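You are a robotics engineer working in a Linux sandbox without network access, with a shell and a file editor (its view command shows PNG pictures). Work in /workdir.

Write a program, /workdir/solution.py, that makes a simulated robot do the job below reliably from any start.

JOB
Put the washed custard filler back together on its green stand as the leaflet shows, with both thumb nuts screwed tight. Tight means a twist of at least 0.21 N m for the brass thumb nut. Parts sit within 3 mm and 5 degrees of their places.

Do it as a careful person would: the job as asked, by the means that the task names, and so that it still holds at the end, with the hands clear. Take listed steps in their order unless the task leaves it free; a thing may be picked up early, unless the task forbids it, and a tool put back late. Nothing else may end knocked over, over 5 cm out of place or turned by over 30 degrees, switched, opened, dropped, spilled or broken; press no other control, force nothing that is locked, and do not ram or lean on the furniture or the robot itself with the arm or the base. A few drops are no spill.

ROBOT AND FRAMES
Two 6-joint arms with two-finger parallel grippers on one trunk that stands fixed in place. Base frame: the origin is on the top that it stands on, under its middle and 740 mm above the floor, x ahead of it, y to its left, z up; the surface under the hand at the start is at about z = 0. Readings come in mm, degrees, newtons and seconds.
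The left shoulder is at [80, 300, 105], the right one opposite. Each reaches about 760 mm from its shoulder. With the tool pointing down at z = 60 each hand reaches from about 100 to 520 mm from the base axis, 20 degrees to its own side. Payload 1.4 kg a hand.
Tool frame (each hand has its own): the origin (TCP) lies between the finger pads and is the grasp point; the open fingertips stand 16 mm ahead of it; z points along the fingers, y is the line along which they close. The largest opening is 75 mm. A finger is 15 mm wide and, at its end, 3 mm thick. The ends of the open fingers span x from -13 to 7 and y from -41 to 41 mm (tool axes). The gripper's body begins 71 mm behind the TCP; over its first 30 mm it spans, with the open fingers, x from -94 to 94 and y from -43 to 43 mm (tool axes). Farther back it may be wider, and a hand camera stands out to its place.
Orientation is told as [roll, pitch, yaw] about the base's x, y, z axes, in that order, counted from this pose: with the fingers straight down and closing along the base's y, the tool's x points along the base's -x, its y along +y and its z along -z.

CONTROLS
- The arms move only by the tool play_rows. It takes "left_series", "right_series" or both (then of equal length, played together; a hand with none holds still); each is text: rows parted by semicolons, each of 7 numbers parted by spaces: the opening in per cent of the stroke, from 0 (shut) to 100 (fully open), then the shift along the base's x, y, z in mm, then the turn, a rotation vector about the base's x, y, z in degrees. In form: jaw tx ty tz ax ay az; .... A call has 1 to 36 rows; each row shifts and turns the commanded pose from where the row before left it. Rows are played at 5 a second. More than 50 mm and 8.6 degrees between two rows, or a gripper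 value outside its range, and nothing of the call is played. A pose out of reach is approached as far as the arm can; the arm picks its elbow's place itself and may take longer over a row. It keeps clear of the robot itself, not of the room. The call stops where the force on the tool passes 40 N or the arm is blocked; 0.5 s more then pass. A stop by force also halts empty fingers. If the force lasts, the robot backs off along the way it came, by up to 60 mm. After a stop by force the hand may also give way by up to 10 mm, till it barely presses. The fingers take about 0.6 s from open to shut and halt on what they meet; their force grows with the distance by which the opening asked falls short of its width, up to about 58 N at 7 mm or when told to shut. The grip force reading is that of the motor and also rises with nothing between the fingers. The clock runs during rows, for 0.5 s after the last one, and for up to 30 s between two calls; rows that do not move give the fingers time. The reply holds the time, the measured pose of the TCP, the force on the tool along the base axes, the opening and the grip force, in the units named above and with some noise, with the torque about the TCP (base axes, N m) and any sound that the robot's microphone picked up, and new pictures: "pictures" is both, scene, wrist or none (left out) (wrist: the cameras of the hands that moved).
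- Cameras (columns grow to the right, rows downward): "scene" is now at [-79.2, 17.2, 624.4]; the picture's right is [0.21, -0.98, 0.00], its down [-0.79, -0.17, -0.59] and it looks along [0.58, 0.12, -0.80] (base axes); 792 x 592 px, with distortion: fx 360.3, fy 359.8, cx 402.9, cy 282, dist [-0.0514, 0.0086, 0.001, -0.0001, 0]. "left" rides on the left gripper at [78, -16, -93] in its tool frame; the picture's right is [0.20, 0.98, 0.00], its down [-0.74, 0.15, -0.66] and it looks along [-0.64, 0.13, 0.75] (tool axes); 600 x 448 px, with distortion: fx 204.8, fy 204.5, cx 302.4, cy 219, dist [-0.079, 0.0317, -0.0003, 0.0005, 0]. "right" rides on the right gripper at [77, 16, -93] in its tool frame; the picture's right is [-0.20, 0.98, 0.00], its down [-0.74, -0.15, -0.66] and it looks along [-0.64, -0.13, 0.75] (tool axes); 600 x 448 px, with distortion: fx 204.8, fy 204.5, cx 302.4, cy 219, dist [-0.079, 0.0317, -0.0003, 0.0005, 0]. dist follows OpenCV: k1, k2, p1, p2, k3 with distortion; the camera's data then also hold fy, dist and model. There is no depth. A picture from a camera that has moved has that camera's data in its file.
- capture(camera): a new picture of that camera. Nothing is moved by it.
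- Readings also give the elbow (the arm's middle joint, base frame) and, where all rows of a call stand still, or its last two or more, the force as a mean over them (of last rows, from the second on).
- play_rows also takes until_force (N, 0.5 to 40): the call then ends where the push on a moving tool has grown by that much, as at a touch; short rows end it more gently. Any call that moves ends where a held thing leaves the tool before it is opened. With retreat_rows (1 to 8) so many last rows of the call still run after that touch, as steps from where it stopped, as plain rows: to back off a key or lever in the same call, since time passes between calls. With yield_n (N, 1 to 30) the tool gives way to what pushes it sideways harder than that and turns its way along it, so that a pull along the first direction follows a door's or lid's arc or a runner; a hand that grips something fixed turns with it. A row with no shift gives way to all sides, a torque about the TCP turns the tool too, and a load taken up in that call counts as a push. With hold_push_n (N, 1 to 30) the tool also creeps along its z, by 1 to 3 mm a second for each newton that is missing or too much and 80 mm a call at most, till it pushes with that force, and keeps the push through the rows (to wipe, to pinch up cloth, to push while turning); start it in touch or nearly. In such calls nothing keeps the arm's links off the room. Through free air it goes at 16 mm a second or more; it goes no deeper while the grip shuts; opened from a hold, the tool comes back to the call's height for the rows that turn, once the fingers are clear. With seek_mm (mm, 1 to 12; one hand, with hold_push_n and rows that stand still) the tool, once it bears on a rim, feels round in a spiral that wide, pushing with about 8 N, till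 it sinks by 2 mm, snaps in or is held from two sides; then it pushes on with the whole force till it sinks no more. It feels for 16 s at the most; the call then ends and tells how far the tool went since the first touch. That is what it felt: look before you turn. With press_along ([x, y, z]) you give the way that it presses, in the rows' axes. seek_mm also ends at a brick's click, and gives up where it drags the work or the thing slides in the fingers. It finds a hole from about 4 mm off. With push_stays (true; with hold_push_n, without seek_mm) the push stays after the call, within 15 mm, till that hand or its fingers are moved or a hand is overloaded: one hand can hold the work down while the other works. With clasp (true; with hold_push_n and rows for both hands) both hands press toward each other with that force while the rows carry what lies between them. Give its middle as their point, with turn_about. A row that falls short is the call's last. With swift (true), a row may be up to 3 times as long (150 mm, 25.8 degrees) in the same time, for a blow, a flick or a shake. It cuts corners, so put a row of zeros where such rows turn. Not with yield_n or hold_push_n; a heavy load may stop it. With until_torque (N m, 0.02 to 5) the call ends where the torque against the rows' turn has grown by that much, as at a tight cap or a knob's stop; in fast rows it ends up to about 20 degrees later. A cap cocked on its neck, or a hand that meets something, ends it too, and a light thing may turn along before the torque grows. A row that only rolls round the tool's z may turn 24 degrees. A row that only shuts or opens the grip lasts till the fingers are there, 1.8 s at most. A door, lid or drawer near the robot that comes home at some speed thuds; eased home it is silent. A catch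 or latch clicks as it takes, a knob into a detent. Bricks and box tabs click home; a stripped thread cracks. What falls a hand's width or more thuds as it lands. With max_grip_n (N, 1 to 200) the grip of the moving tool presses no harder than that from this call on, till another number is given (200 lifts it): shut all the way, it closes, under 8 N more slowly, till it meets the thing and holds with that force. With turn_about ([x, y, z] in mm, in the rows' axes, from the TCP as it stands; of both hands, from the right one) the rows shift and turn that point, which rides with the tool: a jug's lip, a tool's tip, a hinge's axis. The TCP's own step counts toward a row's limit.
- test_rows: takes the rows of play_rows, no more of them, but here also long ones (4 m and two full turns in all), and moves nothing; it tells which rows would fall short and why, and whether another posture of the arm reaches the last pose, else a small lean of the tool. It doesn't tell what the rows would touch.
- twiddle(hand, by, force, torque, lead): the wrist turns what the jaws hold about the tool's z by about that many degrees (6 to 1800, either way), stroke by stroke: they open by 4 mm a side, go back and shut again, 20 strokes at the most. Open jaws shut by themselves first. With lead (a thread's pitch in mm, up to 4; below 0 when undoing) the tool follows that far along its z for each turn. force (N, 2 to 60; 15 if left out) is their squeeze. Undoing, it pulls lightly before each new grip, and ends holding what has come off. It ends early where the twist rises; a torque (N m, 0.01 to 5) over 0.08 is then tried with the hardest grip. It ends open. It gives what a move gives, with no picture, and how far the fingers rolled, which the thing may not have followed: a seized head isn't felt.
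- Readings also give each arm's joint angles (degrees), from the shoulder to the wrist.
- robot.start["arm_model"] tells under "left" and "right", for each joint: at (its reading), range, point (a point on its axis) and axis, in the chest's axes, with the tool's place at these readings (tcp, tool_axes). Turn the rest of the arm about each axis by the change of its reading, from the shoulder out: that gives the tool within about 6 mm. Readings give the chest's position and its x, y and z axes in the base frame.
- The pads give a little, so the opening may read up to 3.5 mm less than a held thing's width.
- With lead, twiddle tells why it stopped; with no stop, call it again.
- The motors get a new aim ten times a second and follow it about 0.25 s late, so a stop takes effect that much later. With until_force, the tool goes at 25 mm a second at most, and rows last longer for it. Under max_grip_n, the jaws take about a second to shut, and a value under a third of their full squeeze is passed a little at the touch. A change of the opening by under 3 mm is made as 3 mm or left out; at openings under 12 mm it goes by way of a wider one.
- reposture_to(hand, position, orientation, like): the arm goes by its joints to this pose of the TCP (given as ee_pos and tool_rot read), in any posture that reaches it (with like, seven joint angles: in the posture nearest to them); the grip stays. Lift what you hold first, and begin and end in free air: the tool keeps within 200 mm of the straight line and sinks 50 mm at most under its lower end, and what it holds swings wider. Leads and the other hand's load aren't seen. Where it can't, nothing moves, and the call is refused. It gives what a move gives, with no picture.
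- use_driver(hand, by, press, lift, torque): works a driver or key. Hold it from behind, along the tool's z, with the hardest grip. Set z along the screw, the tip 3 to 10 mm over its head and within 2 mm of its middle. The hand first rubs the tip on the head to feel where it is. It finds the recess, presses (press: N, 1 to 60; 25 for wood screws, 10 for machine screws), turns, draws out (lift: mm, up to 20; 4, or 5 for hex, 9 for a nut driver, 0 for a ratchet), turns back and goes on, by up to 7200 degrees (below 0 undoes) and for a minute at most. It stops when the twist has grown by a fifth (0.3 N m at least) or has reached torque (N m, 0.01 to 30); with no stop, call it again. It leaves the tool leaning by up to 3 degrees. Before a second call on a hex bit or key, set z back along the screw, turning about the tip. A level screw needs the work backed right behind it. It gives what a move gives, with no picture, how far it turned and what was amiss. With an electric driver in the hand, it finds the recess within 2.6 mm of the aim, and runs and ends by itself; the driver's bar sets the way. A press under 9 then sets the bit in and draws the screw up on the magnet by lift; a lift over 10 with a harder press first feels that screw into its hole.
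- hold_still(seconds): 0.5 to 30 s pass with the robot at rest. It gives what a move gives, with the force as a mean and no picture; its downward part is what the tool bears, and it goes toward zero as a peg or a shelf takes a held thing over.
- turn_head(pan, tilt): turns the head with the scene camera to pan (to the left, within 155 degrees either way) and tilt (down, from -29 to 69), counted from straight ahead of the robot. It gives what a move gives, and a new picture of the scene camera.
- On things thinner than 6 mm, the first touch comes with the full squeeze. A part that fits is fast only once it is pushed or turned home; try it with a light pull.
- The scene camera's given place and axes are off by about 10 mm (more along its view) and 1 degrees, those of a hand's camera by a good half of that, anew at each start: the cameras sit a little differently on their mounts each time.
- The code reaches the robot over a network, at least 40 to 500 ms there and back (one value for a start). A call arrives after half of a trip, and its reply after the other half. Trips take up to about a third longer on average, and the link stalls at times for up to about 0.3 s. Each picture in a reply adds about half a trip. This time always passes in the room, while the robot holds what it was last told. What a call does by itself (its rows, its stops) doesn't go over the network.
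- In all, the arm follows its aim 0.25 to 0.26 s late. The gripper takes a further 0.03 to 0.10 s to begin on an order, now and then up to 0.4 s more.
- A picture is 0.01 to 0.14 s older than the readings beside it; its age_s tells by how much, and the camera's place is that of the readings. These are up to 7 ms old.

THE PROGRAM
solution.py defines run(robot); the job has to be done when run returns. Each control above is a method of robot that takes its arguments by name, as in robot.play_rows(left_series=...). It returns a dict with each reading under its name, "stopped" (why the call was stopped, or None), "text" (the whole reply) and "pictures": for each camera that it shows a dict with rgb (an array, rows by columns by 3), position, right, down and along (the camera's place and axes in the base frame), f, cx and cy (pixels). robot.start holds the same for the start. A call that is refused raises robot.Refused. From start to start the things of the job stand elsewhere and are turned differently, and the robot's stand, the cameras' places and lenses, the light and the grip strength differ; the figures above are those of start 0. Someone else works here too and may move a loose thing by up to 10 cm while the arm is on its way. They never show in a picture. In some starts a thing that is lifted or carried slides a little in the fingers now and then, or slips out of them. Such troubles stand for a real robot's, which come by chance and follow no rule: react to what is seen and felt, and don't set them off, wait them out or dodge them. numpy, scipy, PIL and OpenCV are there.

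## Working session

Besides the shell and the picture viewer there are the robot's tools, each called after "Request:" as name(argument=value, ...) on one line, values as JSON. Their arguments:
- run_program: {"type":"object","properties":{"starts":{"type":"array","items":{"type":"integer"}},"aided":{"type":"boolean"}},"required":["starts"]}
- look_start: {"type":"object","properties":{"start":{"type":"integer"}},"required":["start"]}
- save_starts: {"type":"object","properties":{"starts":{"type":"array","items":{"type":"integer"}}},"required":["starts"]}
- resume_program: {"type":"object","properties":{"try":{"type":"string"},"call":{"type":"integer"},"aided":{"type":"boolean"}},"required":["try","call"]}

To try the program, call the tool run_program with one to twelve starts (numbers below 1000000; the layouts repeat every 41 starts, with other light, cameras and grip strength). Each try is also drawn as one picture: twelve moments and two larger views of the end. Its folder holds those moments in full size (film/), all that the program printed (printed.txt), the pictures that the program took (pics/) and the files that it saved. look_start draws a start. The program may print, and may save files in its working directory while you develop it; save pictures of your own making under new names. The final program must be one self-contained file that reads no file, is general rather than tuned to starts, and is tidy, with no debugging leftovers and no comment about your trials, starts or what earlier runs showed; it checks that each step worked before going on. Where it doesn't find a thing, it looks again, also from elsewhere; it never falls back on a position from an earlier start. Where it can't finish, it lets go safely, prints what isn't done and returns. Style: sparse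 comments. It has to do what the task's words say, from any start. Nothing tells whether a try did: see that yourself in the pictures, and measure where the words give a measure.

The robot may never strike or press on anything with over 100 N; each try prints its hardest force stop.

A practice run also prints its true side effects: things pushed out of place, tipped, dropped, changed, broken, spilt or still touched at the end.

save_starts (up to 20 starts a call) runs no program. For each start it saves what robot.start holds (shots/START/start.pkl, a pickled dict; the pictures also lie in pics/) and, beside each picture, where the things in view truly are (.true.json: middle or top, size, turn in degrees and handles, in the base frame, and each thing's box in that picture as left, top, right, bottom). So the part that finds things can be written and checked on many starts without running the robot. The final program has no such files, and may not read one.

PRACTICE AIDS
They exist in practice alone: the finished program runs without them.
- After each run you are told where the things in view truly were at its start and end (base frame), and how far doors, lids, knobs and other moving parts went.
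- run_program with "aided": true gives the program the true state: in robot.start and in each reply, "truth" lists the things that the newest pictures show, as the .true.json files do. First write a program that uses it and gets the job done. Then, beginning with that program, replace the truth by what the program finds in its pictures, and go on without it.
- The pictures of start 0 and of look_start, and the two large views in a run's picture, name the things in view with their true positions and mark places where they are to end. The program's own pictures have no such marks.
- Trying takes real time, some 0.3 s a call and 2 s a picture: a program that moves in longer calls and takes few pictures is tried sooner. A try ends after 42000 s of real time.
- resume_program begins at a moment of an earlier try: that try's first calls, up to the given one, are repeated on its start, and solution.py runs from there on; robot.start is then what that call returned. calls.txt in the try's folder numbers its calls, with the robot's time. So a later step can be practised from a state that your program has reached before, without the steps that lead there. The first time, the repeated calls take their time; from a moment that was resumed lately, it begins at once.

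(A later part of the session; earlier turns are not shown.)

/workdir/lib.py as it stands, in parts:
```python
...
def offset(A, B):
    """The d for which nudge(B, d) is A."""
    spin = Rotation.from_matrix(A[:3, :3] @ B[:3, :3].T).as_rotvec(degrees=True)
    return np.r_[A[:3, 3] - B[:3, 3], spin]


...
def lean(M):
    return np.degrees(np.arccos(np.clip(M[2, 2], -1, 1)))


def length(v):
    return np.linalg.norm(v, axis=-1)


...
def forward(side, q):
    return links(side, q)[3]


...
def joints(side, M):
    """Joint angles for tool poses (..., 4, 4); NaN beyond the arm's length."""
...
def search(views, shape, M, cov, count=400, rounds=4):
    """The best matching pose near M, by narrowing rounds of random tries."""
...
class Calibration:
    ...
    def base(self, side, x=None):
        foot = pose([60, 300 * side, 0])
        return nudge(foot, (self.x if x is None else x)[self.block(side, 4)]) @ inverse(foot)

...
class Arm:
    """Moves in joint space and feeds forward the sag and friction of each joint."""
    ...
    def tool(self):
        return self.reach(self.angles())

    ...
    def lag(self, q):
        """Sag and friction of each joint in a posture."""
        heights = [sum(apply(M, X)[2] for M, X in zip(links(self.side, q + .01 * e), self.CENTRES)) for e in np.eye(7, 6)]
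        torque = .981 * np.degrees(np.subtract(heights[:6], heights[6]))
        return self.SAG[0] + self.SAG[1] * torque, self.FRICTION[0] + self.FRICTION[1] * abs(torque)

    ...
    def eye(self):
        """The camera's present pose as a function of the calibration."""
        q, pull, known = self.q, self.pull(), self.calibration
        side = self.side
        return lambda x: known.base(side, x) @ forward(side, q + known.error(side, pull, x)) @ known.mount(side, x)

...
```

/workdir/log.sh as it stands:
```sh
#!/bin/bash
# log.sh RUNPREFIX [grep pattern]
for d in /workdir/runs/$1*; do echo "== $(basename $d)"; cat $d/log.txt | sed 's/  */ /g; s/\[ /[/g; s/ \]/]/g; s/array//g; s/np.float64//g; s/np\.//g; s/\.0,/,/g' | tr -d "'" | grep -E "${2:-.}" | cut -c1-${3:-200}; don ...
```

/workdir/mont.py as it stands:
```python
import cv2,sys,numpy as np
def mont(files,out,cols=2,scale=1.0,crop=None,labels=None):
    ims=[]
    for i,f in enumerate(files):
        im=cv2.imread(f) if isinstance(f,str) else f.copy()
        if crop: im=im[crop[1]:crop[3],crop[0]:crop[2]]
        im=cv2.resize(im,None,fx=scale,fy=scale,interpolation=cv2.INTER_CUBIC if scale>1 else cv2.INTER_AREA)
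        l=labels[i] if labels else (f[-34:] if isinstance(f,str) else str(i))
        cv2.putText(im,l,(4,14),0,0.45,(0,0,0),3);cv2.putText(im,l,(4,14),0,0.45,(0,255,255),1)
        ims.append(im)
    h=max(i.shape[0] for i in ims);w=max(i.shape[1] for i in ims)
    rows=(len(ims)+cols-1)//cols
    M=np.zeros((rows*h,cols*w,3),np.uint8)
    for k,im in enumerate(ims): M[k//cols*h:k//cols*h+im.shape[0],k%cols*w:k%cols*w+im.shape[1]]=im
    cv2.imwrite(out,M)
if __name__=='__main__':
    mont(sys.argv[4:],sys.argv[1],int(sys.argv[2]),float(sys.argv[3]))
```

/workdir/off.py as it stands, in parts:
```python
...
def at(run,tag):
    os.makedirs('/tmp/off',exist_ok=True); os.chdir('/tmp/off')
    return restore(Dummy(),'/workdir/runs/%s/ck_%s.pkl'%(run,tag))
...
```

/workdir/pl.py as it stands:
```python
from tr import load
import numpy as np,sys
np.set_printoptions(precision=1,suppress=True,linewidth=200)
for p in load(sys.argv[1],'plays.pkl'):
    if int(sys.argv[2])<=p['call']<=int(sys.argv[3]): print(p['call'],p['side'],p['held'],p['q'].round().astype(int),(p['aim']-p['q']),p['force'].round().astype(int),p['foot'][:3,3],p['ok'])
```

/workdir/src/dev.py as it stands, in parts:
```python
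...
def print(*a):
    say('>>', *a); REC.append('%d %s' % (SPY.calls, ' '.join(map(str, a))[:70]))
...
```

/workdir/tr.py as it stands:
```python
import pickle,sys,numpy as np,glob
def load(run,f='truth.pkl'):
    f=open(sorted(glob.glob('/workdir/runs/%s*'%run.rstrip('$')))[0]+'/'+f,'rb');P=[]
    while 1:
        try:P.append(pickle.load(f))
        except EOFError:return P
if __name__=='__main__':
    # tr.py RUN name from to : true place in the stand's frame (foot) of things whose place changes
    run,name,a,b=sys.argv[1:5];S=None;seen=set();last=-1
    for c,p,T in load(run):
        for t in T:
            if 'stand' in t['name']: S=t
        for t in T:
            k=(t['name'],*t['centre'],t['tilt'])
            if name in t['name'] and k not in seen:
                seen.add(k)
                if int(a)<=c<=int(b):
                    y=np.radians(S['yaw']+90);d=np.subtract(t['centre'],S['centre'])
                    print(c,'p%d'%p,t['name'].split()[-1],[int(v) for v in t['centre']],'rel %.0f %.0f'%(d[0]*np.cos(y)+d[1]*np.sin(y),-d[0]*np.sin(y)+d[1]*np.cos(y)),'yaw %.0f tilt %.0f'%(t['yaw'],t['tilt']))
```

```bash
cd /workdir; cat > /tmp/a.py <<'E'
from tr import load
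from lib import *
np.set_printoptions(precision=1,suppress=True,linewidth=200)
for p in load('061_start4','plays.pkl'):
    if 99<=p['call']<=118:
        A,Q=forward(p['side'],p['aim']),forward(p['side'],p['q'])
        print(p['call'],A[:3,3],Q[:3,3],offset(A,Q),p['force'].round(),p['moment'].round(1))
E
./py /tmp/a.py; python tr.py 061_start4 nozzle 93 116 | tail -12; grep -h "out of reach" runs/05[4-9]*/log.txt runs/061*/log.txt | grep '!!' | cut -c1-220 | head -30
```

```text
99 [358.3 -98.6 125.8] [ 360.5 -103.5  132.5] [-2.2  4.9 -6.7  0.9  1.2 -0.6] [ 2. -4.  6.] [0. 0. 0.]
100 [ 348.4 -105.8  123.1] [ 357.6 -105.9  132.3] [-9.2  0.1 -9.2  0.7  1.7 -0.2] [ 4. -2.  6.] [ 0.  0. -0.]
101 [344.4 -97.5 104.8] [ 358.7 -108.6  126.6] [-14.3  11.1 -21.8   4.4   3.7  -1.1] [ 3. -2.  6.] [-0.1  0.   0. ]
102 [351.7 -91.9  99.8] [ 361.3 -106.9  125.9] [ -9.6  15.  -26.1   4.6   4.4   0.7] [ 1. -2.  7.] [-0. -0. -0.]
103 [346.9 -82.9  82.1] [ 362.3 -108.1  122.3] [-15.4  25.2 -40.2   8.1   6.2  -0.3] [-0. -2. 10.] [-0.1 -0.   0. ]
104 [349.8 -80.4  79.8] [ 363.  -107.9  121.8] [-13.2  27.5 -42.    8.7   5.5   1.2] [ 1. -4. 11.] [-0.1  0.  -0. ]
105 [340.3 -73.9  63. ] [ 361.6 -107.6  119.8] [-21.3  33.7 -56.8  11.1   8.5  -0.4] [-0. -2. 14.] [-0.1 -0.   0.1]
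106 [336.8 -62.3  47.6] [ 361.4 -106.5  117.5] [-24.6  44.2 -69.9  14.6   9.6   1.3] [ 0. -1. 16.] [-0.1 -0.1 -0.1]
107 [330.8 -51.7  32.8] [ 358.8 -103.9  111.5] [-28.   52.2 -78.7  16.8  10.6  -0.1] [ 0. -2. 21.] [-0.1 -0.1  0. ]
108 [330.  -50.8  28.2] [ 358.7 -103.8  111.1] [-28.7  53.  -82.9  17.3  10.9  -0.1] [-1. -1. 20.] [-0.2 -0.1  0. ]
109 [321.5 -41.4  14.8] [ 358.3 -103.5  110. ] [-36.8  62.1 -95.2  20.3  13.5   1.2] [ 1. -2. 25.] [-0.2 -0.1 -0.1]
110 [315.1 -30.2   3.4] [ 357.8 -103.6  104.8] [ -42.7   73.4 -101.4   22.9   14.9   -0.4] [-1. -3. 28.] [-0.2 -0.1  0. ]
111 [314.3 -29.2  -0.4] [ 357.7 -103.6  104.6] [ -43.4   74.4 -105.    23.1   15.2   -0.3] [-0. -3. 28.] [-0.2 -0.1  0. ]
112 [306.4 -18.3 -11.6] [ 357.3 -103.5  103.5] [ -50.9   85.2 -115.1   26.    17.3   -0.3] [-2. -0. 30.] [-0.3 -0.2  0. ]
113 [ 358.6 -100.4   98.4] [ 361.4 -106.6  117.1] [ -2.8   6.2 -18.7   3.    1.6  -0.4] [-2.  2.  7.] [-0.1 -0.   0. ]
114 [ 363.7 -109.8  128.6] [ 363.7 -109.8  128.6] [0. 0. 0. 0. 0. 0.] [ 1. -1.  1.] [-0. -0. -0.]
115 [ 364.8 -109.9  170.5] [ 358.7 -100.7  147.4] [ 6.1 -9.2 23.1 -0.7 -0.5 -0.1] [-4.  4. -2.] [-0.  -0.1  0. ]
116 [280. 306. 477.] [274.  315.6 445.4] [ 6.  -9.6 31.6 -0.3 -2.5 -0.4] [ 1. -1.  2.] [0.  0.1 0. ]
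117 [275.8 316.1 448.6] [270.3 327.5 417.4] [  5.5 -11.4  31.2   0.5  -2.7  -0.6] [ 1. -2.  2.] [-0.  0.  0.]
118 [282.1 302.7 477.6] [278.  312.1 446.9] [ 4.1 -9.4 30.7 -0.7 -1.3  0.4] [-1.  2. -3.] [ 0. -0. -0.]
93 p39 nozzle [363, -104, 85] rel -0 1 yaw 92 tilt 2
98 p41 nozzle [364, -104, 84] rel 1 1 yaw 91 tilt 4
101 p41 nozzle [364, -104, 83] rel 1 1 yaw 91 tilt 1
102 p41 nozzle [364, -105, 82] rel 1 0 yaw 91 tilt 2
103 p41 nozzle [364, -105, 80] rel 1 0 yaw 91 tilt 7
105 p41 nozzle [364, -105, 79] rel 1 0 yaw 91 tilt 7
106 p41 nozzle [363, -105, 78] rel 0 0 yaw 91 tilt 6
107 p41 nozzle [364, -105, 74] rel 1 0 yaw 91 tilt 0
114 p41 nozzle [354, -181, 74] rel -1 -77 yaw -101 tilt 0
[202 616s p73] !! play_rows None {'left hand out of reach, approached as far as the arm can': "row 7 (row 7: the arm would meet the robot's body; short by 4.0 mm and 0.0 degrees)"}
[522 1405s p107] !! play_rows None {'right hand out of reach, approached as far as the arm can': "row 1 (row 1: the arm can't take that pose from this posture; short by 0.0 mm and 3.0 degrees)"}
[106 348s p43] !! play_rows None {'right hand out of reach, approached as far as the arm can': "row 5 (row 5: the arm would meet the robot's body; short by 3.0 mm and 0.0 degrees)"}
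[512 1415s p111] !! play_rows None {'left hand out of reach, approached as far as the arm can': "row 1 (row 1: the arm can't take that pose from this posture; short by 0.0 mm and 3.0 degrees)"}
[194 600s p69] !! play_rows None {'left hand out of reach, approached as far as the arm can': "row 1 (row 1: the arm can't take that pose from this posture; short by 6.0 mm and 2.0 degrees)"}
[230 706s p83] !! play_rows None {'left hand out of reach, approached as far as the arm can': "row 5 (row 5: the arm would meet the robot's body; short by 5.0 mm and 1.0 degrees)"}
[232 708s p83] !! play_rows None {'left hand out of reach, approached as far as the arm can': "row 1 (row 1: the arm would meet the robot's body; short by 5.0 mm and 2.0 degrees)"}
[312 933s p110] !! play_rows None {'right hand out of reach, approached as far as the arm can': "row 1 (row 1: the arm would meet the robot's body; short by 24.0 mm and 3.0 degrees)"}
[314 935s p110] !! play_rows None {'right hand out of reach, approached as far as the arm can': "row 1 (row 1: the arm would meet the robot's body; short by 27.0 mm and 2.0 degrees)"}
[315 937s p110] !! play_rows None {'right hand out of reach, approached as far as the arm can': "row 1 (row 1: the arm would meet the robot's body; short by 31.0 mm and 4.0 degrees)"}
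[317 939s p110] !! play_rows None {'right hand out of reach, approached as far as the arm can': "row 1 (row 1: the arm would meet the robot's body; short by 27.0 mm and 2.0 degrees)"}
[318 940s p110] !! play_rows None {'right hand out of reach, approached as far as the arm can': "row 1 (row 1: the arm would meet the robot's body; short by 31.0 mm and 4.0 degrees)"}
[320 942s p110] !! play_rows None {'right hand out of reach, approached as far as the arm can': "row 1 (row 1: the arm would meet the robot's body; short by 25.0 mm and 2.0 degrees)"}
[321 944s p110] !! play_rows None {'right hand out of reach, approached as far as the arm can': "row 1 (row 1: the arm would meet the robot's body; short by 33.0 mm and 4.0 degrees)"}
[323 946s p110] !! play_rows None {'right hand out of reach, approached as far as the arm can': "row 1 (row 1: the arm would meet the robot's body; short by 26.0 mm and 2.0 degrees)"}
[324 947s p110] !! play_rows None {'right hand out of reach, approached as far as the arm can': "row 1 (row 1: the arm would meet the robot's body; short by 33.0 mm and 4.0 degrees)"}
[326 949s p110] !! play_rows None {'right hand out of reach, approached as far as the arm can': "row 1 (row 1: the arm would meet the robot's body; short by 25.0 mm and 2.0 degrees)"}
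[327 951s p110] !! play_rows None {'right hand out of reach, approached as far as the arm can': "row 1 (row 1: the arm would meet the robot's body; short by 31.0 mm and 4.0 degrees)"}
[329 953s p110] !! play_rows None {'right hand out of reach, approached as far as the arm can': "row 1 (row 1: the arm would meet the robot's body; short by 25.0 mm and 2.0 degrees)"}
[330 955s p110] !! play_rows None {'right hand out of reach, approached as far as the arm can': "row 1 (row 1: the arm would meet the robot's body; short by 33.0 mm and 4.0 degrees)"}
[332 957s p110] !! play_rows None {'right hand out of reach, approached as far as the arm can': "row 1 (row 1: the arm would meet the robot's body; short by 26.0 mm and 2.0 degrees)"}
[333 958s p110] !! play_rows None {'right hand out of reach, approached as far as the arm can': "row 1 (row 1: the arm would meet the robot's body; short by 32.0 mm and 4.0 degrees)"}
[335 960s p110] !! play_rows None {'right hand out of reach, approached as far as the arm can': "row 1 (row 1: the arm would meet the robot's body; short by 25.0 mm and 2.0 degrees)"}
[336 962s p110] !! play_rows None {'right hand out of reach, approached as far as the arm can': "row 1 (row 1: the arm would meet the robot's body; short by 33.0 mm and 4.0 degrees)"}
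[338 964s p110] !! play_rows None {'right hand out of reach, approached as far as the arm can': "row 1 (row 1: the arm would meet the robot's body; short by 25.0 mm and 2.0 degrees)"}
[339 965s p110] !! play_rows None {'right hand out of reach, approached as far as the arm can': "row 1 (row 1: the arm would meet the robot's body; short by 32.0 mm and 4.0 degrees)"}
[341 967s p110] !! play_rows None {'right hand out of reach, approached as far as the arm can': "row 1 (row 1: the arm would meet the robot's body; short by 26.0 mm and 2.0 degrees)"}
[342 969s p110] !! play_rows None {'right hand out of reach, approached as far as the arm can': "row 1 (row 1: the arm would meet the robot's body; short by 33.0 mm and 4.0 degrees)"}
[344 971s p110] !! play_rows None {'right hand out of reach, approached as far as the arm can': "row 1 (row 1: the arm would meet the robot's body; short by 27.0 mm and 2.0 degrees)"}
[345 972s p110] !! play_rows None {'right hand out of reach, approached as far as the arm can': "row 1 (row 1: the arm would meet the robot's body; short by 32.0 mm and 4.0 degrees)"}
```

```bash
cd /workdir && cat > /tmp/a.py <<'E'
from tr import load
from lib import *
import glob,os
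np.set_printoptions(precision=2,suppress=True,linewidth=200)
arm=Arm.__new__(Arm)
for run in ['061_start3','061_start7','061_start12','061_start15','061_start18','061_start25','061_start4']:
    T=[];D=[];P=[]
    for p in load(run,'plays.pkl'):
        if not p['ok']: continue
        arm.side=s=p['side'];q=p['q'];M=forward(s,q)
        J=np.array([offset(forward(s,q+.01*e),M) for e in np.eye(6)])*100
        tau=np.degrees(J[:,:3])@p['force']/1000+J[:,3:]@p['moment']
        T.append(tau);D.append(p['aim']-q-arm.lag(q)[0]);P.append(p)
    T,D=np.array(T),np.array(D)
    k=(T*D).sum(0)/(D*D).sum(0)
    R=D+T/Arm.STIFFNESS
    E=np.array([length(offset(forward(p['side'],p['aim']-r),forward(p['side'],p['aim']))[:3]) for p,r in zip(P,R)])
    print(run,k,'res',np.median(R,0),R.std(0),'mm',np.percentile(E,[50,90,99,100]))
    print([(p['call'],round(e),round(length(p['force']))) for p,e in zip(P,E) if e>12][:14])
E
./py /tmp/a.py
```

```text
061_start3 [-0.5  -0.41 -0.81  0.05  0.02 -0.14] res [ 0.09  0.49  0.28 -0.05  0.45 -0.1 ] [0.33 1.39 0.76 5.16 1.19 1.08] mm [20.69 41.25 49.88 53.81]
[(4, 31, 5), (5, 18, 4), (7, 27, 4), (8, 15, 3), (10, 27, 4), (12, 13, 3), (26, 35, 5), (27, 49, 6), (28, 23, 3), (29, 35, 5), (30, 38, 5), (31, 49, 6), (32, 41, 5), (33, 30, 4)]
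061_start7 [-0.35 -0.62 -1.02 -0.03 -0.   -0.11] res [ 0.04  0.31  0.14 -0.23  0.24  0.06] [0.31 1.01 0.54 3.61 1.06 0.83] mm [12.37 22.39 51.39 61.94]
[(5, 13, 3), (6, 15, 3), (7, 16, 3), (11, 43, 5), (13, 29, 3), (14, 20, 3), (15, 12, 3), (18, 37, 5), (19, 42, 6), (20, 15, 2), (21, 22, 2), (23, 14, 1), (25, 40, 5), (26, 15, 3)]
061_start12 [-0.36 -0.21 -0.63  0.09 -0.   -0.09] res [ 0.17  0.06  0.2  -0.33  0.42 -0.  ] [0.39 1.25 0.82 4.38 1.11 0.92] mm [15.22 41.25 55.83 64.44]
[(2, 15, 2), (5, 18, 3), (6, 23, 4), (13, 56, 7), (14, 33, 4), (15, 31, 4), (16, 17, 2), (18, 42, 5), (19, 52, 7), (20, 44, 6), (21, 32, 4), (22, 48, 6), (23, 23, 1), (25, 13, 1)]
061_start15 [-0.66 -0.33 -0.99 -0.01  0.03 -0.12] res [ 0.03  0.65  0.17 -0.42  0.13 -0.01] [0.33 1.4  0.58 5.21 1.23 1.04] mm [23.45 37.93 50.13 60.85]
[(1, 14, 2), (4, 12, 2), (5, 12, 3), (6, 36, 6), (7, 20, 3), (8, 14, 2), (9, 17, 3), (10, 40, 5), (11, 13, 2), (12, 25, 5), (13, 22, 3), (14, 40, 4), (24, 44, 6), (25, 40, 5)]
061_start18 [-0.49 -0.24 -0.94  0.08 -0.   -0.13] res [ 0.02  0.41  0.21 -0.33  0.22  0.06] [0.3  1.21 0.47 4.67 1.08 0.99] mm [17.24 34.74 45.96 57.9 ]
[(4, 13, 1), (5, 23, 4), (7, 28, 4), (8, 13, 3), (10, 15, 1), (12, 32, 6), (13, 14, 4), (15, 23, 3), (26, 37, 5), (27, 32, 5), (28, 25, 4), (29, 25, 4), (30, 45, 6), (31, 35, 5)]
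061_start25 [-0.4  -0.44 -0.9   0.33  0.03 -0.12] res [ 0.05  0.31  0.13 -0.41  0.24  0.04] [0.34 1.14 0.6  3.96 1.06 0.96] mm [14.74 27.45 47.11 61.03]
[(4, 12, 1), (6, 13, 3), (9, 17, 3), (10, 40, 4), (11, 17, 3), (12, 21, 3), (13, 23, 4), (14, 25, 3), (15, 18, 3), (17, 52, 5), (18, 43, 6), (19, 47, 6), (20, 46, 6), (21, 13, 1)]
061_start4 [ 0.   -0.42 -0.12 -0.07 -0.   -0.07] res [ 0.39  0.85 -0.15 -0.48  1.19  0.19] [5.   2.28 3.99 4.28 4.93 0.9 ] mm [15.88 45.03 51.42 54.91]
[(2, 14, 2), (5, 42, 6), (6, 23, 3), (10, 14, 3), (11, 14, 2), (12, 20, 3), (27, 21, 5), (28, 26, 5), (29, 21, 4), (30, 21, 5), (31, 24, 4), (32, 25, 4), (34, 30, 5), (35, 27, 5)]
```

```bash
cd /workdir && cat > /tmp/a.py <<'E'
from tr import load
from lib import *
import glob,os,re
np.set_printoptions(precision=0,suppress=True,linewidth=200)
for f in sorted(glob.glob('runs/0[4-6]*/log.txt')):
    run=f.split('/')[1];n=0
    for l in open(f):
        if '!!' in l and 'out of reach' in l and n<2:
            n+=1;c=int(l[1:].split()[0])
            try: P=load(run,'plays.pkl');F=load(run,'follow.pkl')
            except Exception: break
            k=[i for i,p in enumerate(P) if p['call']==c]
            if not k: continue
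            k=k[0];a,b=P[k-1],P[k];s=b['side']
            nx=[x for x in F if x['call']>c and x['side']==s][:1]
            print(run,c,re.search(r'row \d+:.{22}',l)[0],re.search(r'short by.*degrees',l)[0],'prev aim-q',offset(forward(s,a['aim']),forward(s,a['q']))[:3],'prevaim-now',offset(forward(s,a['aim']),forward(s,b['q']))[:3],[(x['call'],x['miss']) for x in nx])
E
./py /tmp/a.py | cut -c1-230
```

```text
054_start13 202 row 7: the arm would meet th short by 4.0 mm and 0.0 degrees prev aim-q [-1.  1. -3.] prevaim-now [ 1.  3. 25.] [(222, array([ 1., -2., -4.,  0.,  1.,  0.]))]
055_start11 522 row 1: the arm can't take th short by 0.0 mm and 3.0 degrees prev aim-q [ -1.  -5. -16.] prevaim-now [ -1.  -5. -17.] [(524, array([  2.,  -6., -16.,   0.,  -0.,   0.]))]
055_start23 106 row 5: the arm would meet th short by 3.0 mm and 0.0 degrees prev aim-q [-2. -1. -5.] prevaim-now [ 1.  0. 17.] [(109, array([-3.,  1., -3.,  1.,  0.,  1.]))]
055_start23 512 row 1: the arm can't take th short by 0.0 mm and 3.0 degrees prev aim-q [ -1.   3. -17.] prevaim-now [ -1.   3. -19.] [(514, array([ -3.,   1., -19.,   0.,   0.,  -0.]))]
055_start36 194 row 1: the arm can't take th short by 6.0 mm and 2.0 degrees prev aim-q [ 4. -3.  3.] prevaim-now [ 3. -4.  5.] [(196, array([-0., -5., 11., -0., -2.,  0.]))]
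055_start36 230 row 5: the arm would meet th short by 5.0 mm and 1.0 degrees prev aim-q [-3. -3.  3.] prevaim-now [42. -4. 23.] [(236, array([-5., -1.,  2., -1.,  0.,  0.]))]
055_start9 58 row 2: the arm would meet th short by 5.0 mm and 0.0 degrees prev aim-q [ -2.  -2. -12.] prevaim-now [ -1.  -2. -10.] [(61, array([ -2.,  -1., -13.,  -1.,   0.,   0.]))]
057_start77 145 row 1: the arm would meet th short by 3.0 mm and 0.0 degrees prev aim-q [-1.  1. -0.] prevaim-now [-1.  1. -0.] [(150, array([-0.,  2.,  1.,  1.,  2.,  0.]))]
058_start10 259 row 1: the arm would meet th short by 12.0 mm and 2.0 degrees prev aim-q [-3. -0. -8.] prevaim-now [-3. -0. -8.] [(785, array([-2.,  2., -8., -0., -1., -0.]))]
058_start12 358 row 1: the arm would meet th short by 6.0 mm and 2.0 degrees prev aim-q [-1.  3. -6.] prevaim-now [-1.  3. -5.] [(362, array([ 0.,  3., -5.,  0., -0.,  0.]))]
058_start12 365 row 1: the arm would meet th short by 6.0 mm and 2.0 degrees prev aim-q [-0.  2. -4.] prevaim-now [ 0.  2. -4.] [(369, array([ 1.,  2., -4.,  1., -0.,  0.]))]
058_start15 162 row 1: the arm can't take th short by 0.0 mm and 4.0 degrees prev aim-q [-1. -1. -2.] prevaim-now [-2. -0. -3.] [(164, array([ -6.,  -3., -21.,   0.,  -0.,   0.]))]
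058_start18 180 row 2: the arm would meet th short by 4.0 mm and 0.0 degrees prev aim-q [-3.  2. -4.] prevaim-now [-2. -0. -1.] [(189, array([-1., -1., -4., -0.,  0., -0.]))]
058_start18 317 row 1: the arm would meet th short by 12.0 mm and 3.0 degrees prev aim-q [ -5.   2. -13.] prevaim-now [ -5.   2. -13.] [(322, array([-3.,  3., -1., -0., -1.,  2.]))]
058_start51 171 row 5: the arm would meet th short by 17.0 mm and 2.0 degrees prev aim-q [  0.   1. -14.] prevaim-now [ -4.  -3. -29.] [(667, array([-0., -3., -3., -0.,  0.,  1.]))]
061_start12 227 row 1: the arm would meet th short by 5.0 mm and 2.0 degrees prev aim-q [-0.  2. -6.] prevaim-now [-0.  2. -5.] [(231, array([-0.,  2., -5.,  1., -0.,  0.]))]
061_start12 234 row 1: the arm would meet th short by 5.0 mm and 2.0 degrees prev aim-q [-0.  2. -5.] prevaim-now [-0.  2. -4.] [(238, array([ 1.,  1., -3.,  0., -0.,  0.]))]
061_start4 114 row 1: the arm can't take th short by 0.0 mm and 4.0 degrees prev aim-q [ -3.   6. -19.] prevaim-now [ -5.   9. -30.] [(116, array([ -8.,  27., -29.,   1.,   1.,   4.]))]
061_start7 535 row 1: the arm can't take th short by 15.0 mm and 4.0 degrees prev aim-q [-4.  4. -0.] prevaim-now [-4.  4. -2.] [(538, array([-6.,  6., -6., -0.,  0.,  1.]))]
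```

```bash
cd /workdir && cat > /tmp/a.py <<'E'
from tr import load
from lib import *
import glob,os,re
np.set_printoptions(precision=0,suppress=True,linewidth=200)
for f in sorted(glob.glob('runs/061*/log.txt')+glob.glob('runs/055*/log.txt')):
    run=f.split('/')[1]
    P=load(run,'plays.pkl');F=load(run,'follow.pkl');out=[]
    pl=lambda a:length(offset(forward(a['side'],a['aim']),forward(a['side'],a['q']))[:3])
    for a,b,c in zip(P,P[1:],P[2:]):
        if pl(a)>70 and pl(b)<40:
            nx=[x for x in F if x['call']>b['call'] and x['side']==b['side']][:1]
            out.append('%d/%d/%d%s>%d'%(pl(a),pl(b),pl(c),'' if c['ok'] else '!',length(nx[0]['miss'][:3]) if nx else -1))
    print(run,*out)
P=load('058_start15','plays.pkl')
for p in P:
    if 157<=p['call']<=165:
        A,Q=forward(p['side'],p['aim']),forward(p['side'],p['q'])
        print(p['call'],p['q'],A[:3,3],Q[:3,3],offset(A,Q),p['force'].round(),p['ok'])
E
./py /tmp/a.py | cut -c1-230
```

```text
055_start1 71/10/11>3
055_start10
055_start11 114/16/0!>17
055_start13
055_start14 73/8/9>2 70/9/9>2 105/13/7>3
055_start2 88/10/10>4
055_start23 121/17/0!>19 77/9/9>1
055_start24 89/15/13>0
055_start27 70/10/8>2 71/6/6>4
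055_start36
055_start9
061_start12 116/7/7>2
061_start15 70/8/9>2 96/5/5>2
061_start16 77/10/10>1
061_start18 91/10/10>2
061_start20
061_start21 73/10/9>1
061_start25
061_start3 113/15/13>2
061_start4 151/19/0!>41
061_start7 90/5/5>4
157 [52. 45. 51. 38. 88. -5.] [431. 174. 126.] [431. 174. 126.] [0. 0. 0. 0. 0. 0.] [-3. -4.  0.] False
158 [52. 46. 50. 38. 88. -6.] [431. 176. 127.] [431. 176. 127.] [0. 0. 0. 0. 0. 0.] [-4. -5.  1.] False
159 [52. 46. 49. 39. 88. -6.] [430. 174. 123.] [430. 174. 123.] [0. 0. 0. 0. 0. 0.] [-2. -2.  0.] False
160 [52. 45. 52. 37. 88. -5.] [430. 175. 126.] [430. 175. 126.] [0. 0. 0. 0. 0. 0.] [-3. -6.  1.] False
161 [52. 45. 51. 37. 88. -5.] [430. 175. 127.] [431. 176. 128.] [-1. -1. -2. -0.  0.  0.] [-2. -4.  1.] True
162 [52. 45. 51. 37. 88. -5.] [432. 176. 130.] [432. 176. 130.] [0. 0. 0. 0. 0. 0.] [ 1. -0. -1.] False
163 [52. 44. 50. 38. 88. -5.] [434. 178. 157.] [429. 174. 139.] [ 5.  3. 18. -0.  1. -0.] [-3. -4. -2.] True
164 [ 52.  22.  93.   5. 111.  36.] [439. 110. 182.] [430. 112. 147.] [ 8. -2. 35.  2. -1. -1.] [3. 3. 0.] True
165 [  3. -45.  92.  37.  94.  -3.] [ 279. -306.  486.] [ 277. -305.  484.] [ 2. -1.  3. -0.  1.  0.] [-0.  1.  1.] True
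```

```bash
cd /workdir && ./log.sh 061_start20 . 200 | grep -v '^\[.* q ' | sed -n '/checkpoint plate/,$p' | head -22; python pl.py 061_start20 312 320;  ./log.sh 061_start21 . 200 | grep -v '^\[.* q ' | sed -n '/checkpoint plate/,$p' | head -8; ls runs/061_start21/o | tail -42 | head -8
```

```text
[287 911s p95] checkpoint plate
[297 944s p97] pick (nut, left, [266, -141, -1.0], 17)
[300 957s p98] enter (nut, ([0. , -0.6, -0.]))
[300 957s p98] lower [0.1 120.7 159.8]
[303 962s p99] on_seat (nut, 122, 0.1)
[311 988s p101] pick (nut, right, [162, -205, -1.0], 10)
[314 1000s p102] enter (nut, ([0.3, 0.3, -0.]))
[314 1000s p102] lower [0.6 -121.4 160.]
[317 1005s p103] on_seat (nut, -122, -0.4)
[317 1005s p103] >> a place is out of reach
[318 1006s p103] >> a place is out of reach
[319 1007s p103] >> a place is out of reach
[320 1008s p103] >> a place is out of reach
[321 1009s p103] >> a place is out of reach
[322 1010s p103] >> a place is out of reach
[323 1011s p103] >> a place is out of reach
[324 1012s p103] >> a place is out of reach
[325 1013s p103] >> a place is out of reach
[326 1014s p103] >> a place is out of reach
[327 1015s p103] >> a place is out of reach
[328 1016s p103] >> a place is out of reach
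[329 1017s p103] >> a place is out of reach
312 -1 nut [33 21 62 83 89  0] [-0.2  0.4 -0.4 -0.  -0.4 -0.6] [-3 -1 -3] [  -0.5 -122.7  180.3] True
313 -1 nut [34 21 63 83 89  0] [ 0.5 -2.   1.  -0.7  0.7  0.8] [4 2 1] [   1.1 -122.7  171.5] True
314 -1 nut [34 22 64 82 90  0] [ 0.3  0.5  1.5 -1.   0.4  0.6] [ 0 -1  0] [   0.6 -121.4  160. ] True
315 -1 nut [34 22 64 82 90  0] [ 0.2  0.2  0.3 -0.3  0.4  0.4] [-1 -1 -1] [   0.3 -121.2  158.5] True
316 -1 nut [34 22 64 82 90  0] [ 0.2  0.3  0.2 -0.4  0.4  0.4] [-3 -2 -2] [  -0.2 -121.6  158.4] True
317 -1 None [34 18 60 83 89  0] [ 0.  -1.6  0.5 -0.7  0.  -0. ] [0 0 0] [  -1.2 -122.6  212.7] True
318 -1 None [34 18 60 83 89  0] [ 0.1 -0.9  0.3 -0.4  0.1  0. ] [ 0  0 -2] [  -0.8 -123.9  212.5] True
319 -1 None [34 18 60 83 89  0] [ 0.1 -0.9  0.3 -0.4  0.1  0. ] [ 0 -1 -1] [  -0.8 -123.9  212.5] True
320 -1 None [34 18 60 83 89  0] [ 0.1 -0.9  0.3 -0.4  0.1  0. ] [0 0 0] [  -0.8 -123.9  212.5] True
[230 745s p75] checkpoint plate
[233 755s p77] >> the nut has shifted
[237 766s p79] >> the nut has shifted
[241 777s p81] >> the nut has shifted
[245 788s p83] >> the nut has shifted
[249 799s p85] >> the nut has shifted
[253 811s p87] >> the nut has shifted
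[257 823s p89] >> the nut has shifted
078_nut.jpg
079_nut.jpg
080_nut.jpg
081_nut.jpg
082_nut.jpg
083_nut.jpg
084_nut.jpg
085_nut.jpg
```

```bash
cd /workdir && cat off.py; cat > /tmp/a.py <<'E'
from off import *
import glob
np.set_printoptions(precision=1,suppress=True,linewidth=200)
for f in sorted(glob.glob('runs/061_start21/v/0[78]*nut*'))[:8]:
    d=pickle.load(open(f,'rb'));print(f,d['M'][:3,3],lean(d['M']).round(),length(d['M'][:3,3]-d['pose'][:3,3]).round())
E
./py /tmp/a.py; python mont.py /tmp/m.jpg 2 .8 runs/061_start21/o/07[6-9]_nut.jpg
```

```text
"""offline: job = at('033_start0','barrel')"""
import os,sys,subprocess
os.chdir('/workdir')
import glob
src=''.join(open(p).read() for p in sorted(glob.glob('/workdir/src/p*.py')))+open('/workdir/src/dev.py').read()
exec(compile(src,'offsrc','exec'))
print=builtins.print
from mont import mont
class Dummy:
    Refused=Exception; start=None
    def test_rows(s,**k): return dict(text="")
def at(run,tag):
    os.makedirs('/tmp/off',exist_ok=True); os.chdir('/tmp/off')
    return restore(Dummy(),'/workdir/runs/%s/ck_%s.pkl'%(run,tag))
def lv(f):
    d=pickle.load(open(f,'rb'))
    v=View(dict(f=d['focal'][0],fy=d['focal'][1],cx=d['middle'][0],cy=d['middle'][1],dist=d['lens'],rgb=d['raw']),d['pose'],[(eval(k),M) for k,M in d.get('bodies',[])]);v.d=d;v.blurred=d.get('blurred',False);return v
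runs/061_start21/v/076_nut.pkl [522.3 -69.1   1.8] 0.0 233.0
runs/061_start21/v/077_nut.pkl [504.8 -68.1   2.3] 0.0 154.0
runs/061_start21/v/078_nut.pkl [521.3 -69.2   3.1] 0.0 230.0
runs/061_start21/v/079_nut.pkl [505.4 -69.1   2.3] 1.0 154.0
runs/061_start21/v/080_nut.pkl [519.7 -69.2   4.2] 1.0 228.0
runs/061_start21/v/081_nut.pkl [505.3 -69.1   2.4] 0.0 155.0
runs/061_start21/v/082_nut.pkl [520.6 -69.2   3.2] 1.0 225.0
runs/061_start21/v/083_nut.pkl [504.2 -68.4   2.2] 1.0 154.0
```

```bash
cd /workdir && python pl.py 061_start21 229 237; sed -n '/^# .*kinem/,/^def joints/p' src/p1_geo.py
```

```text
229 -1 plate [ 44  18  74  61  70 -39] [-0.2 -0.2 -0.4 -0.9 -0.5 -0.4] [ 0 -1 -3] [  0.1  -0.1 146.9] True
230 -1 None [ 44  20  67  66  70 -39] [ 0.   1.  -0.6  0.6  0.  -0.1] [-4 -2 -3] [  1.5   1.9 182.6] True
231 -1 None [ 29  54  24  81  87 -13] [-0.5  0.9  0.7  0.4  0.1  0.4] [-2 -1  0] [160.4 -76.2 120.8] True
232 -1 None [27 51 45 63 90  0] [-0.4 -2.5  1.9 -1.5  0.5  0.7] [5 2 0] [176.8 -83.5  51.1] True
233 -1 None [29 50 49 60 91  1] [ 0.2 -2.1  1.  -0.8  0.3  0.5] [5 3 1] [174.5 -78.4  43.1] True
234 -1 None [28 50 49 60 91  1] [ 0.2 -1.4  0.5 -0.4  0.3  0.4] [4 2 0] [175.5 -78.6  43.3] True
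235 -1 None [ 29  55  22  82  86 -13] [ 0.3 -0.1  2.1 -0.8 -0.5 -0.8] [-3 -2 -1] [159.5 -74.8 118.7] True
236 -1 None [27 51 46 62 90  0] [-0.4 -2.4  1.3 -1.   0.4  0.5] [5 3 1] [176.2 -82.9  48.8] True
237 -1 None [28 50 49 60 90  1] [ 0.4 -2.2  1.  -1.   0.8  0.7] [4 2 2] [174.4 -79.4  42.6] True
# ---------------------------------------------------------------- kinematics

SIDES = {'left': 1, 'right': -1}
FLIP = np.diag([-1., 1., -1.])
TCP = np.array([-44, 0, -166.3])
FOREARM = np.array([245., 0., 60.])
Q_MIN = np.array([-144., -84., 22., -84., 6., -114.7])
Q_MAX = np.array([169., 114., 171., 84.8, 174., 114.7])


def links(side, q):
    """Poses of upper arm, forearm, wrist and tool."""
    R = about(2, -side * q[0])
    upper = pose([60, 300 * side, 105] + 20 * R[:, 0], R @ about(1, q[1]))
    fore = pose(apply(upper, 264 * UP), R @ about(1, q[1] + q[2] - 90))
    wrist = pose(apply(fore, FOREARM), R @ about(1, q[1] + q[2] + q[3] - 180))
    R = wrist[:3, :3] @ about(0, side * (q[4] - 90)) @ about(2, side * q[5])
    return upper, fore, wrist, pose(apply(wrist, -74 * UP) + R @ TCP, R @ FLIP)


def forward(side, q):
    return links(side, q)[3]


def wrist_point(side, M):
    """Where the last two joint axes meet, from the top of the arm's base."""
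    return M[..., :3, 3] - M[..., :3, :3] @ FLIP @ TCP - [60, 300 * side, 105]


def joints(side, M):
```

View /tmp/m.jpg

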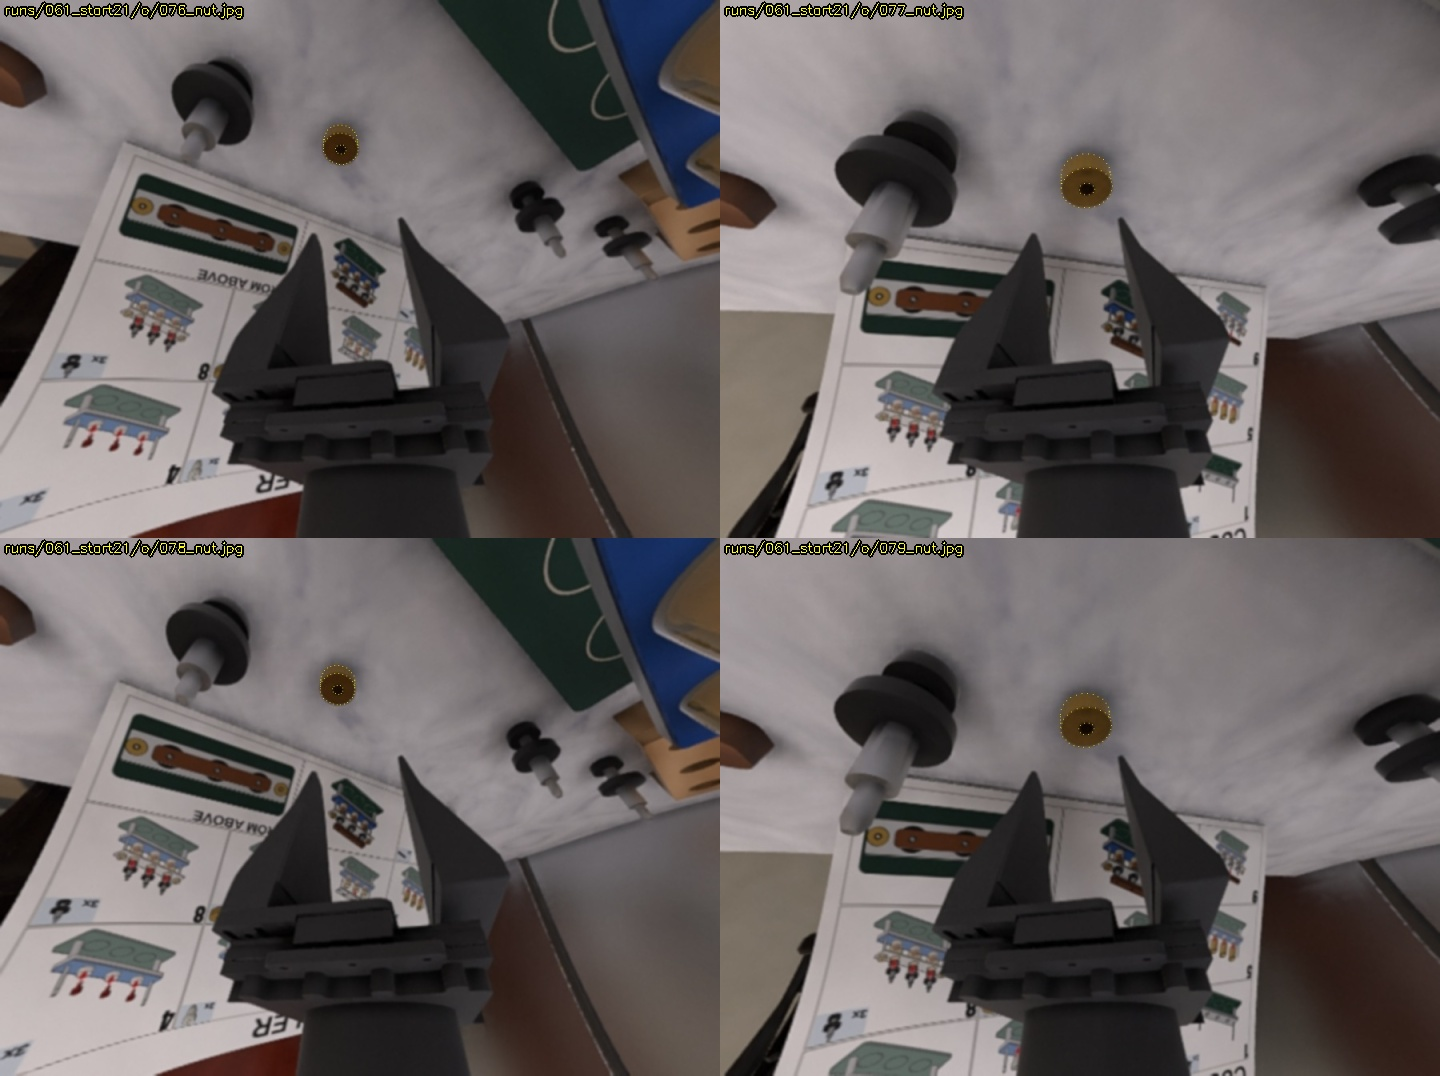

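```bash
cd /workdir && cat acc2.py | head -40; ls runs/061_start21/pics | head -5; cat runs/061_start21/pics/$(ls runs/061_start21/pics | grep json | tail -1); cat > /tmp/a.py <<'E'
from off import *
from tr import load
np.set_printoptions(precision=1,suppress=True,linewidth=200)
job=at('061_start21','plate');c=job.calibration
os.chdir('/workdir')
print(c.x[30:60].reshape(5,6))
for p in load('061_start21','plays.pkl'):
    if p['call'] in (229,231,233,235):
        a=job.arms[1];a.q=p['q'];a.aim=p['aim'];print(p['q'],offset(a.tool(),forward(-1,a.q)),joints(-1,c.base(-1)@forward(-1,a.q)))
E
./py /tmp/a.py
```

```text
import sys,glob,pickle,os
from tr import load
from lib import *
np.set_printoptions(precision=1,suppress=True,linewidth=200)
def rows(d):
    if not os.path.exists(d+'/ck_gasket.pkl'): return
    ck=pickle.load(open(d+'/ck_gasket.pkl','rb'));c=Calibration();c.__dict__.update(ck['cal']);S=c.stand();TS={};s=None
    f=open(d+'/truth.pkl','rb')
    while 1:
        try: n,p,T=pickle.load(f)
        except EOFError: break
        s=next((t for t in T if 'stand' in t['name']),s);TS[n]=s
    for f in sorted(glob.glob(d+'/v/*held_*')):
        v=pickle.load(open(f,'rb'));k=f.split('_')[-1][:-4]
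        X=apply(v['M'],SHAPES[k].centre);e=apply(inverse(S),X);s=TS[v['call']]
        ts=[t for t in v['truth'] if t['name'].endswith(k)]
        if not ts: continue
        t=min(ts,key=lambda t:length(t['centre']-X));r=S[:3,:3].T@(np.array(t['centre'])-[*s['centre'][:2],0])
        yield f,k,v,e-r,lean(v['M']),t['tilt']
if __name__=='__main__':
  for run in sys.argv[1:]:
    for d in sorted(glob.glob('/workdir/runs/%s*'%run)):
        out=[];last=None;n=0
        for f,k,v,err,l,t in rows(d):
            G=inverse(v['tool'])@v['M'];n+=1
            if last and last[0]==k and v['call']-last[2]<7:
                j=offset(G,last[1]);j[:3]=apply(G@inverse(last[1]),PAD)-PAD
                if length(j[:3])>1.5 or length(j[3:5])>2.5: out.append('%d %s JUMP%s'%(v['call'],k,j[:5].round().astype(int).tolist()))
            if length(err)>2.3 or abs(min(l,180-l)-min(t,180-t))>3: out.append('%d %s err%s l%.0f/%d'%(v['call'],k,err.round().astype(int).tolist(),l,t))
            last=k,G,v['call']
        print(d[14:],n,'; '.join(out[:7]).replace(', ',','))
000_left.json
000_left.png
000_right.json
000_right.png
000_scene.json
{"position": [415.5, -89.6, 115.5], "right": [-0.2861, 0.9557, 0.0698], "down": [0.4641, 0.0744, 0.8826], "along": [0.8383, 0.2849, -0.4648], "f": 204.8, "cx": 302.4, "cy": 219.0, "fy": 204.5, "dist": [-0.079, 0.0317, -0.0003, 0.0005, 0], "model": "radial", "age_s": 0.024}[[-0.5  1.1  0.5  3.8 -0.9 -2.5]
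 [-0.  -0.  -0.  -0.   0.  -0. ]
 [ 0.2  0.1  0.   0.1  0.1  0.1]
 [-2.   2.8 -6.7 -0.2  0.2 -0.1]
 [16.8 -3.9 -2.7  0.3 -1.3 -0. ]]
[ 44.5  18.2  74.3  60.6  69.6 -39.1] [  4.  -16.8  -9.3  -3.    1.9   2. ] [ 42.9  18.9  72.3  61.4  69.5 -41. ]
[ 28.9  53.7  23.6  81.1  86.5 -12.9] [  0.7 -14.2  -4.9  -2.1   3.2   2.4] [ 27.7   nan   nan   nan  86.4 -14.1]
[28.5 49.6 49.2 59.6 90.7  0.7] [  0.9 -17.5  -6.6  -2.3   3.7   2.1] [27.4 52.5 42.1 62.5 90.5 -0.5]
[ 29.2  54.7  22.   82.1  85.7 -13.4] [  2.1 -17.1  -5.2  -2.2   3.3   1.9] [ 28.1   nan   nan   nan  85.6 -14.6]
```

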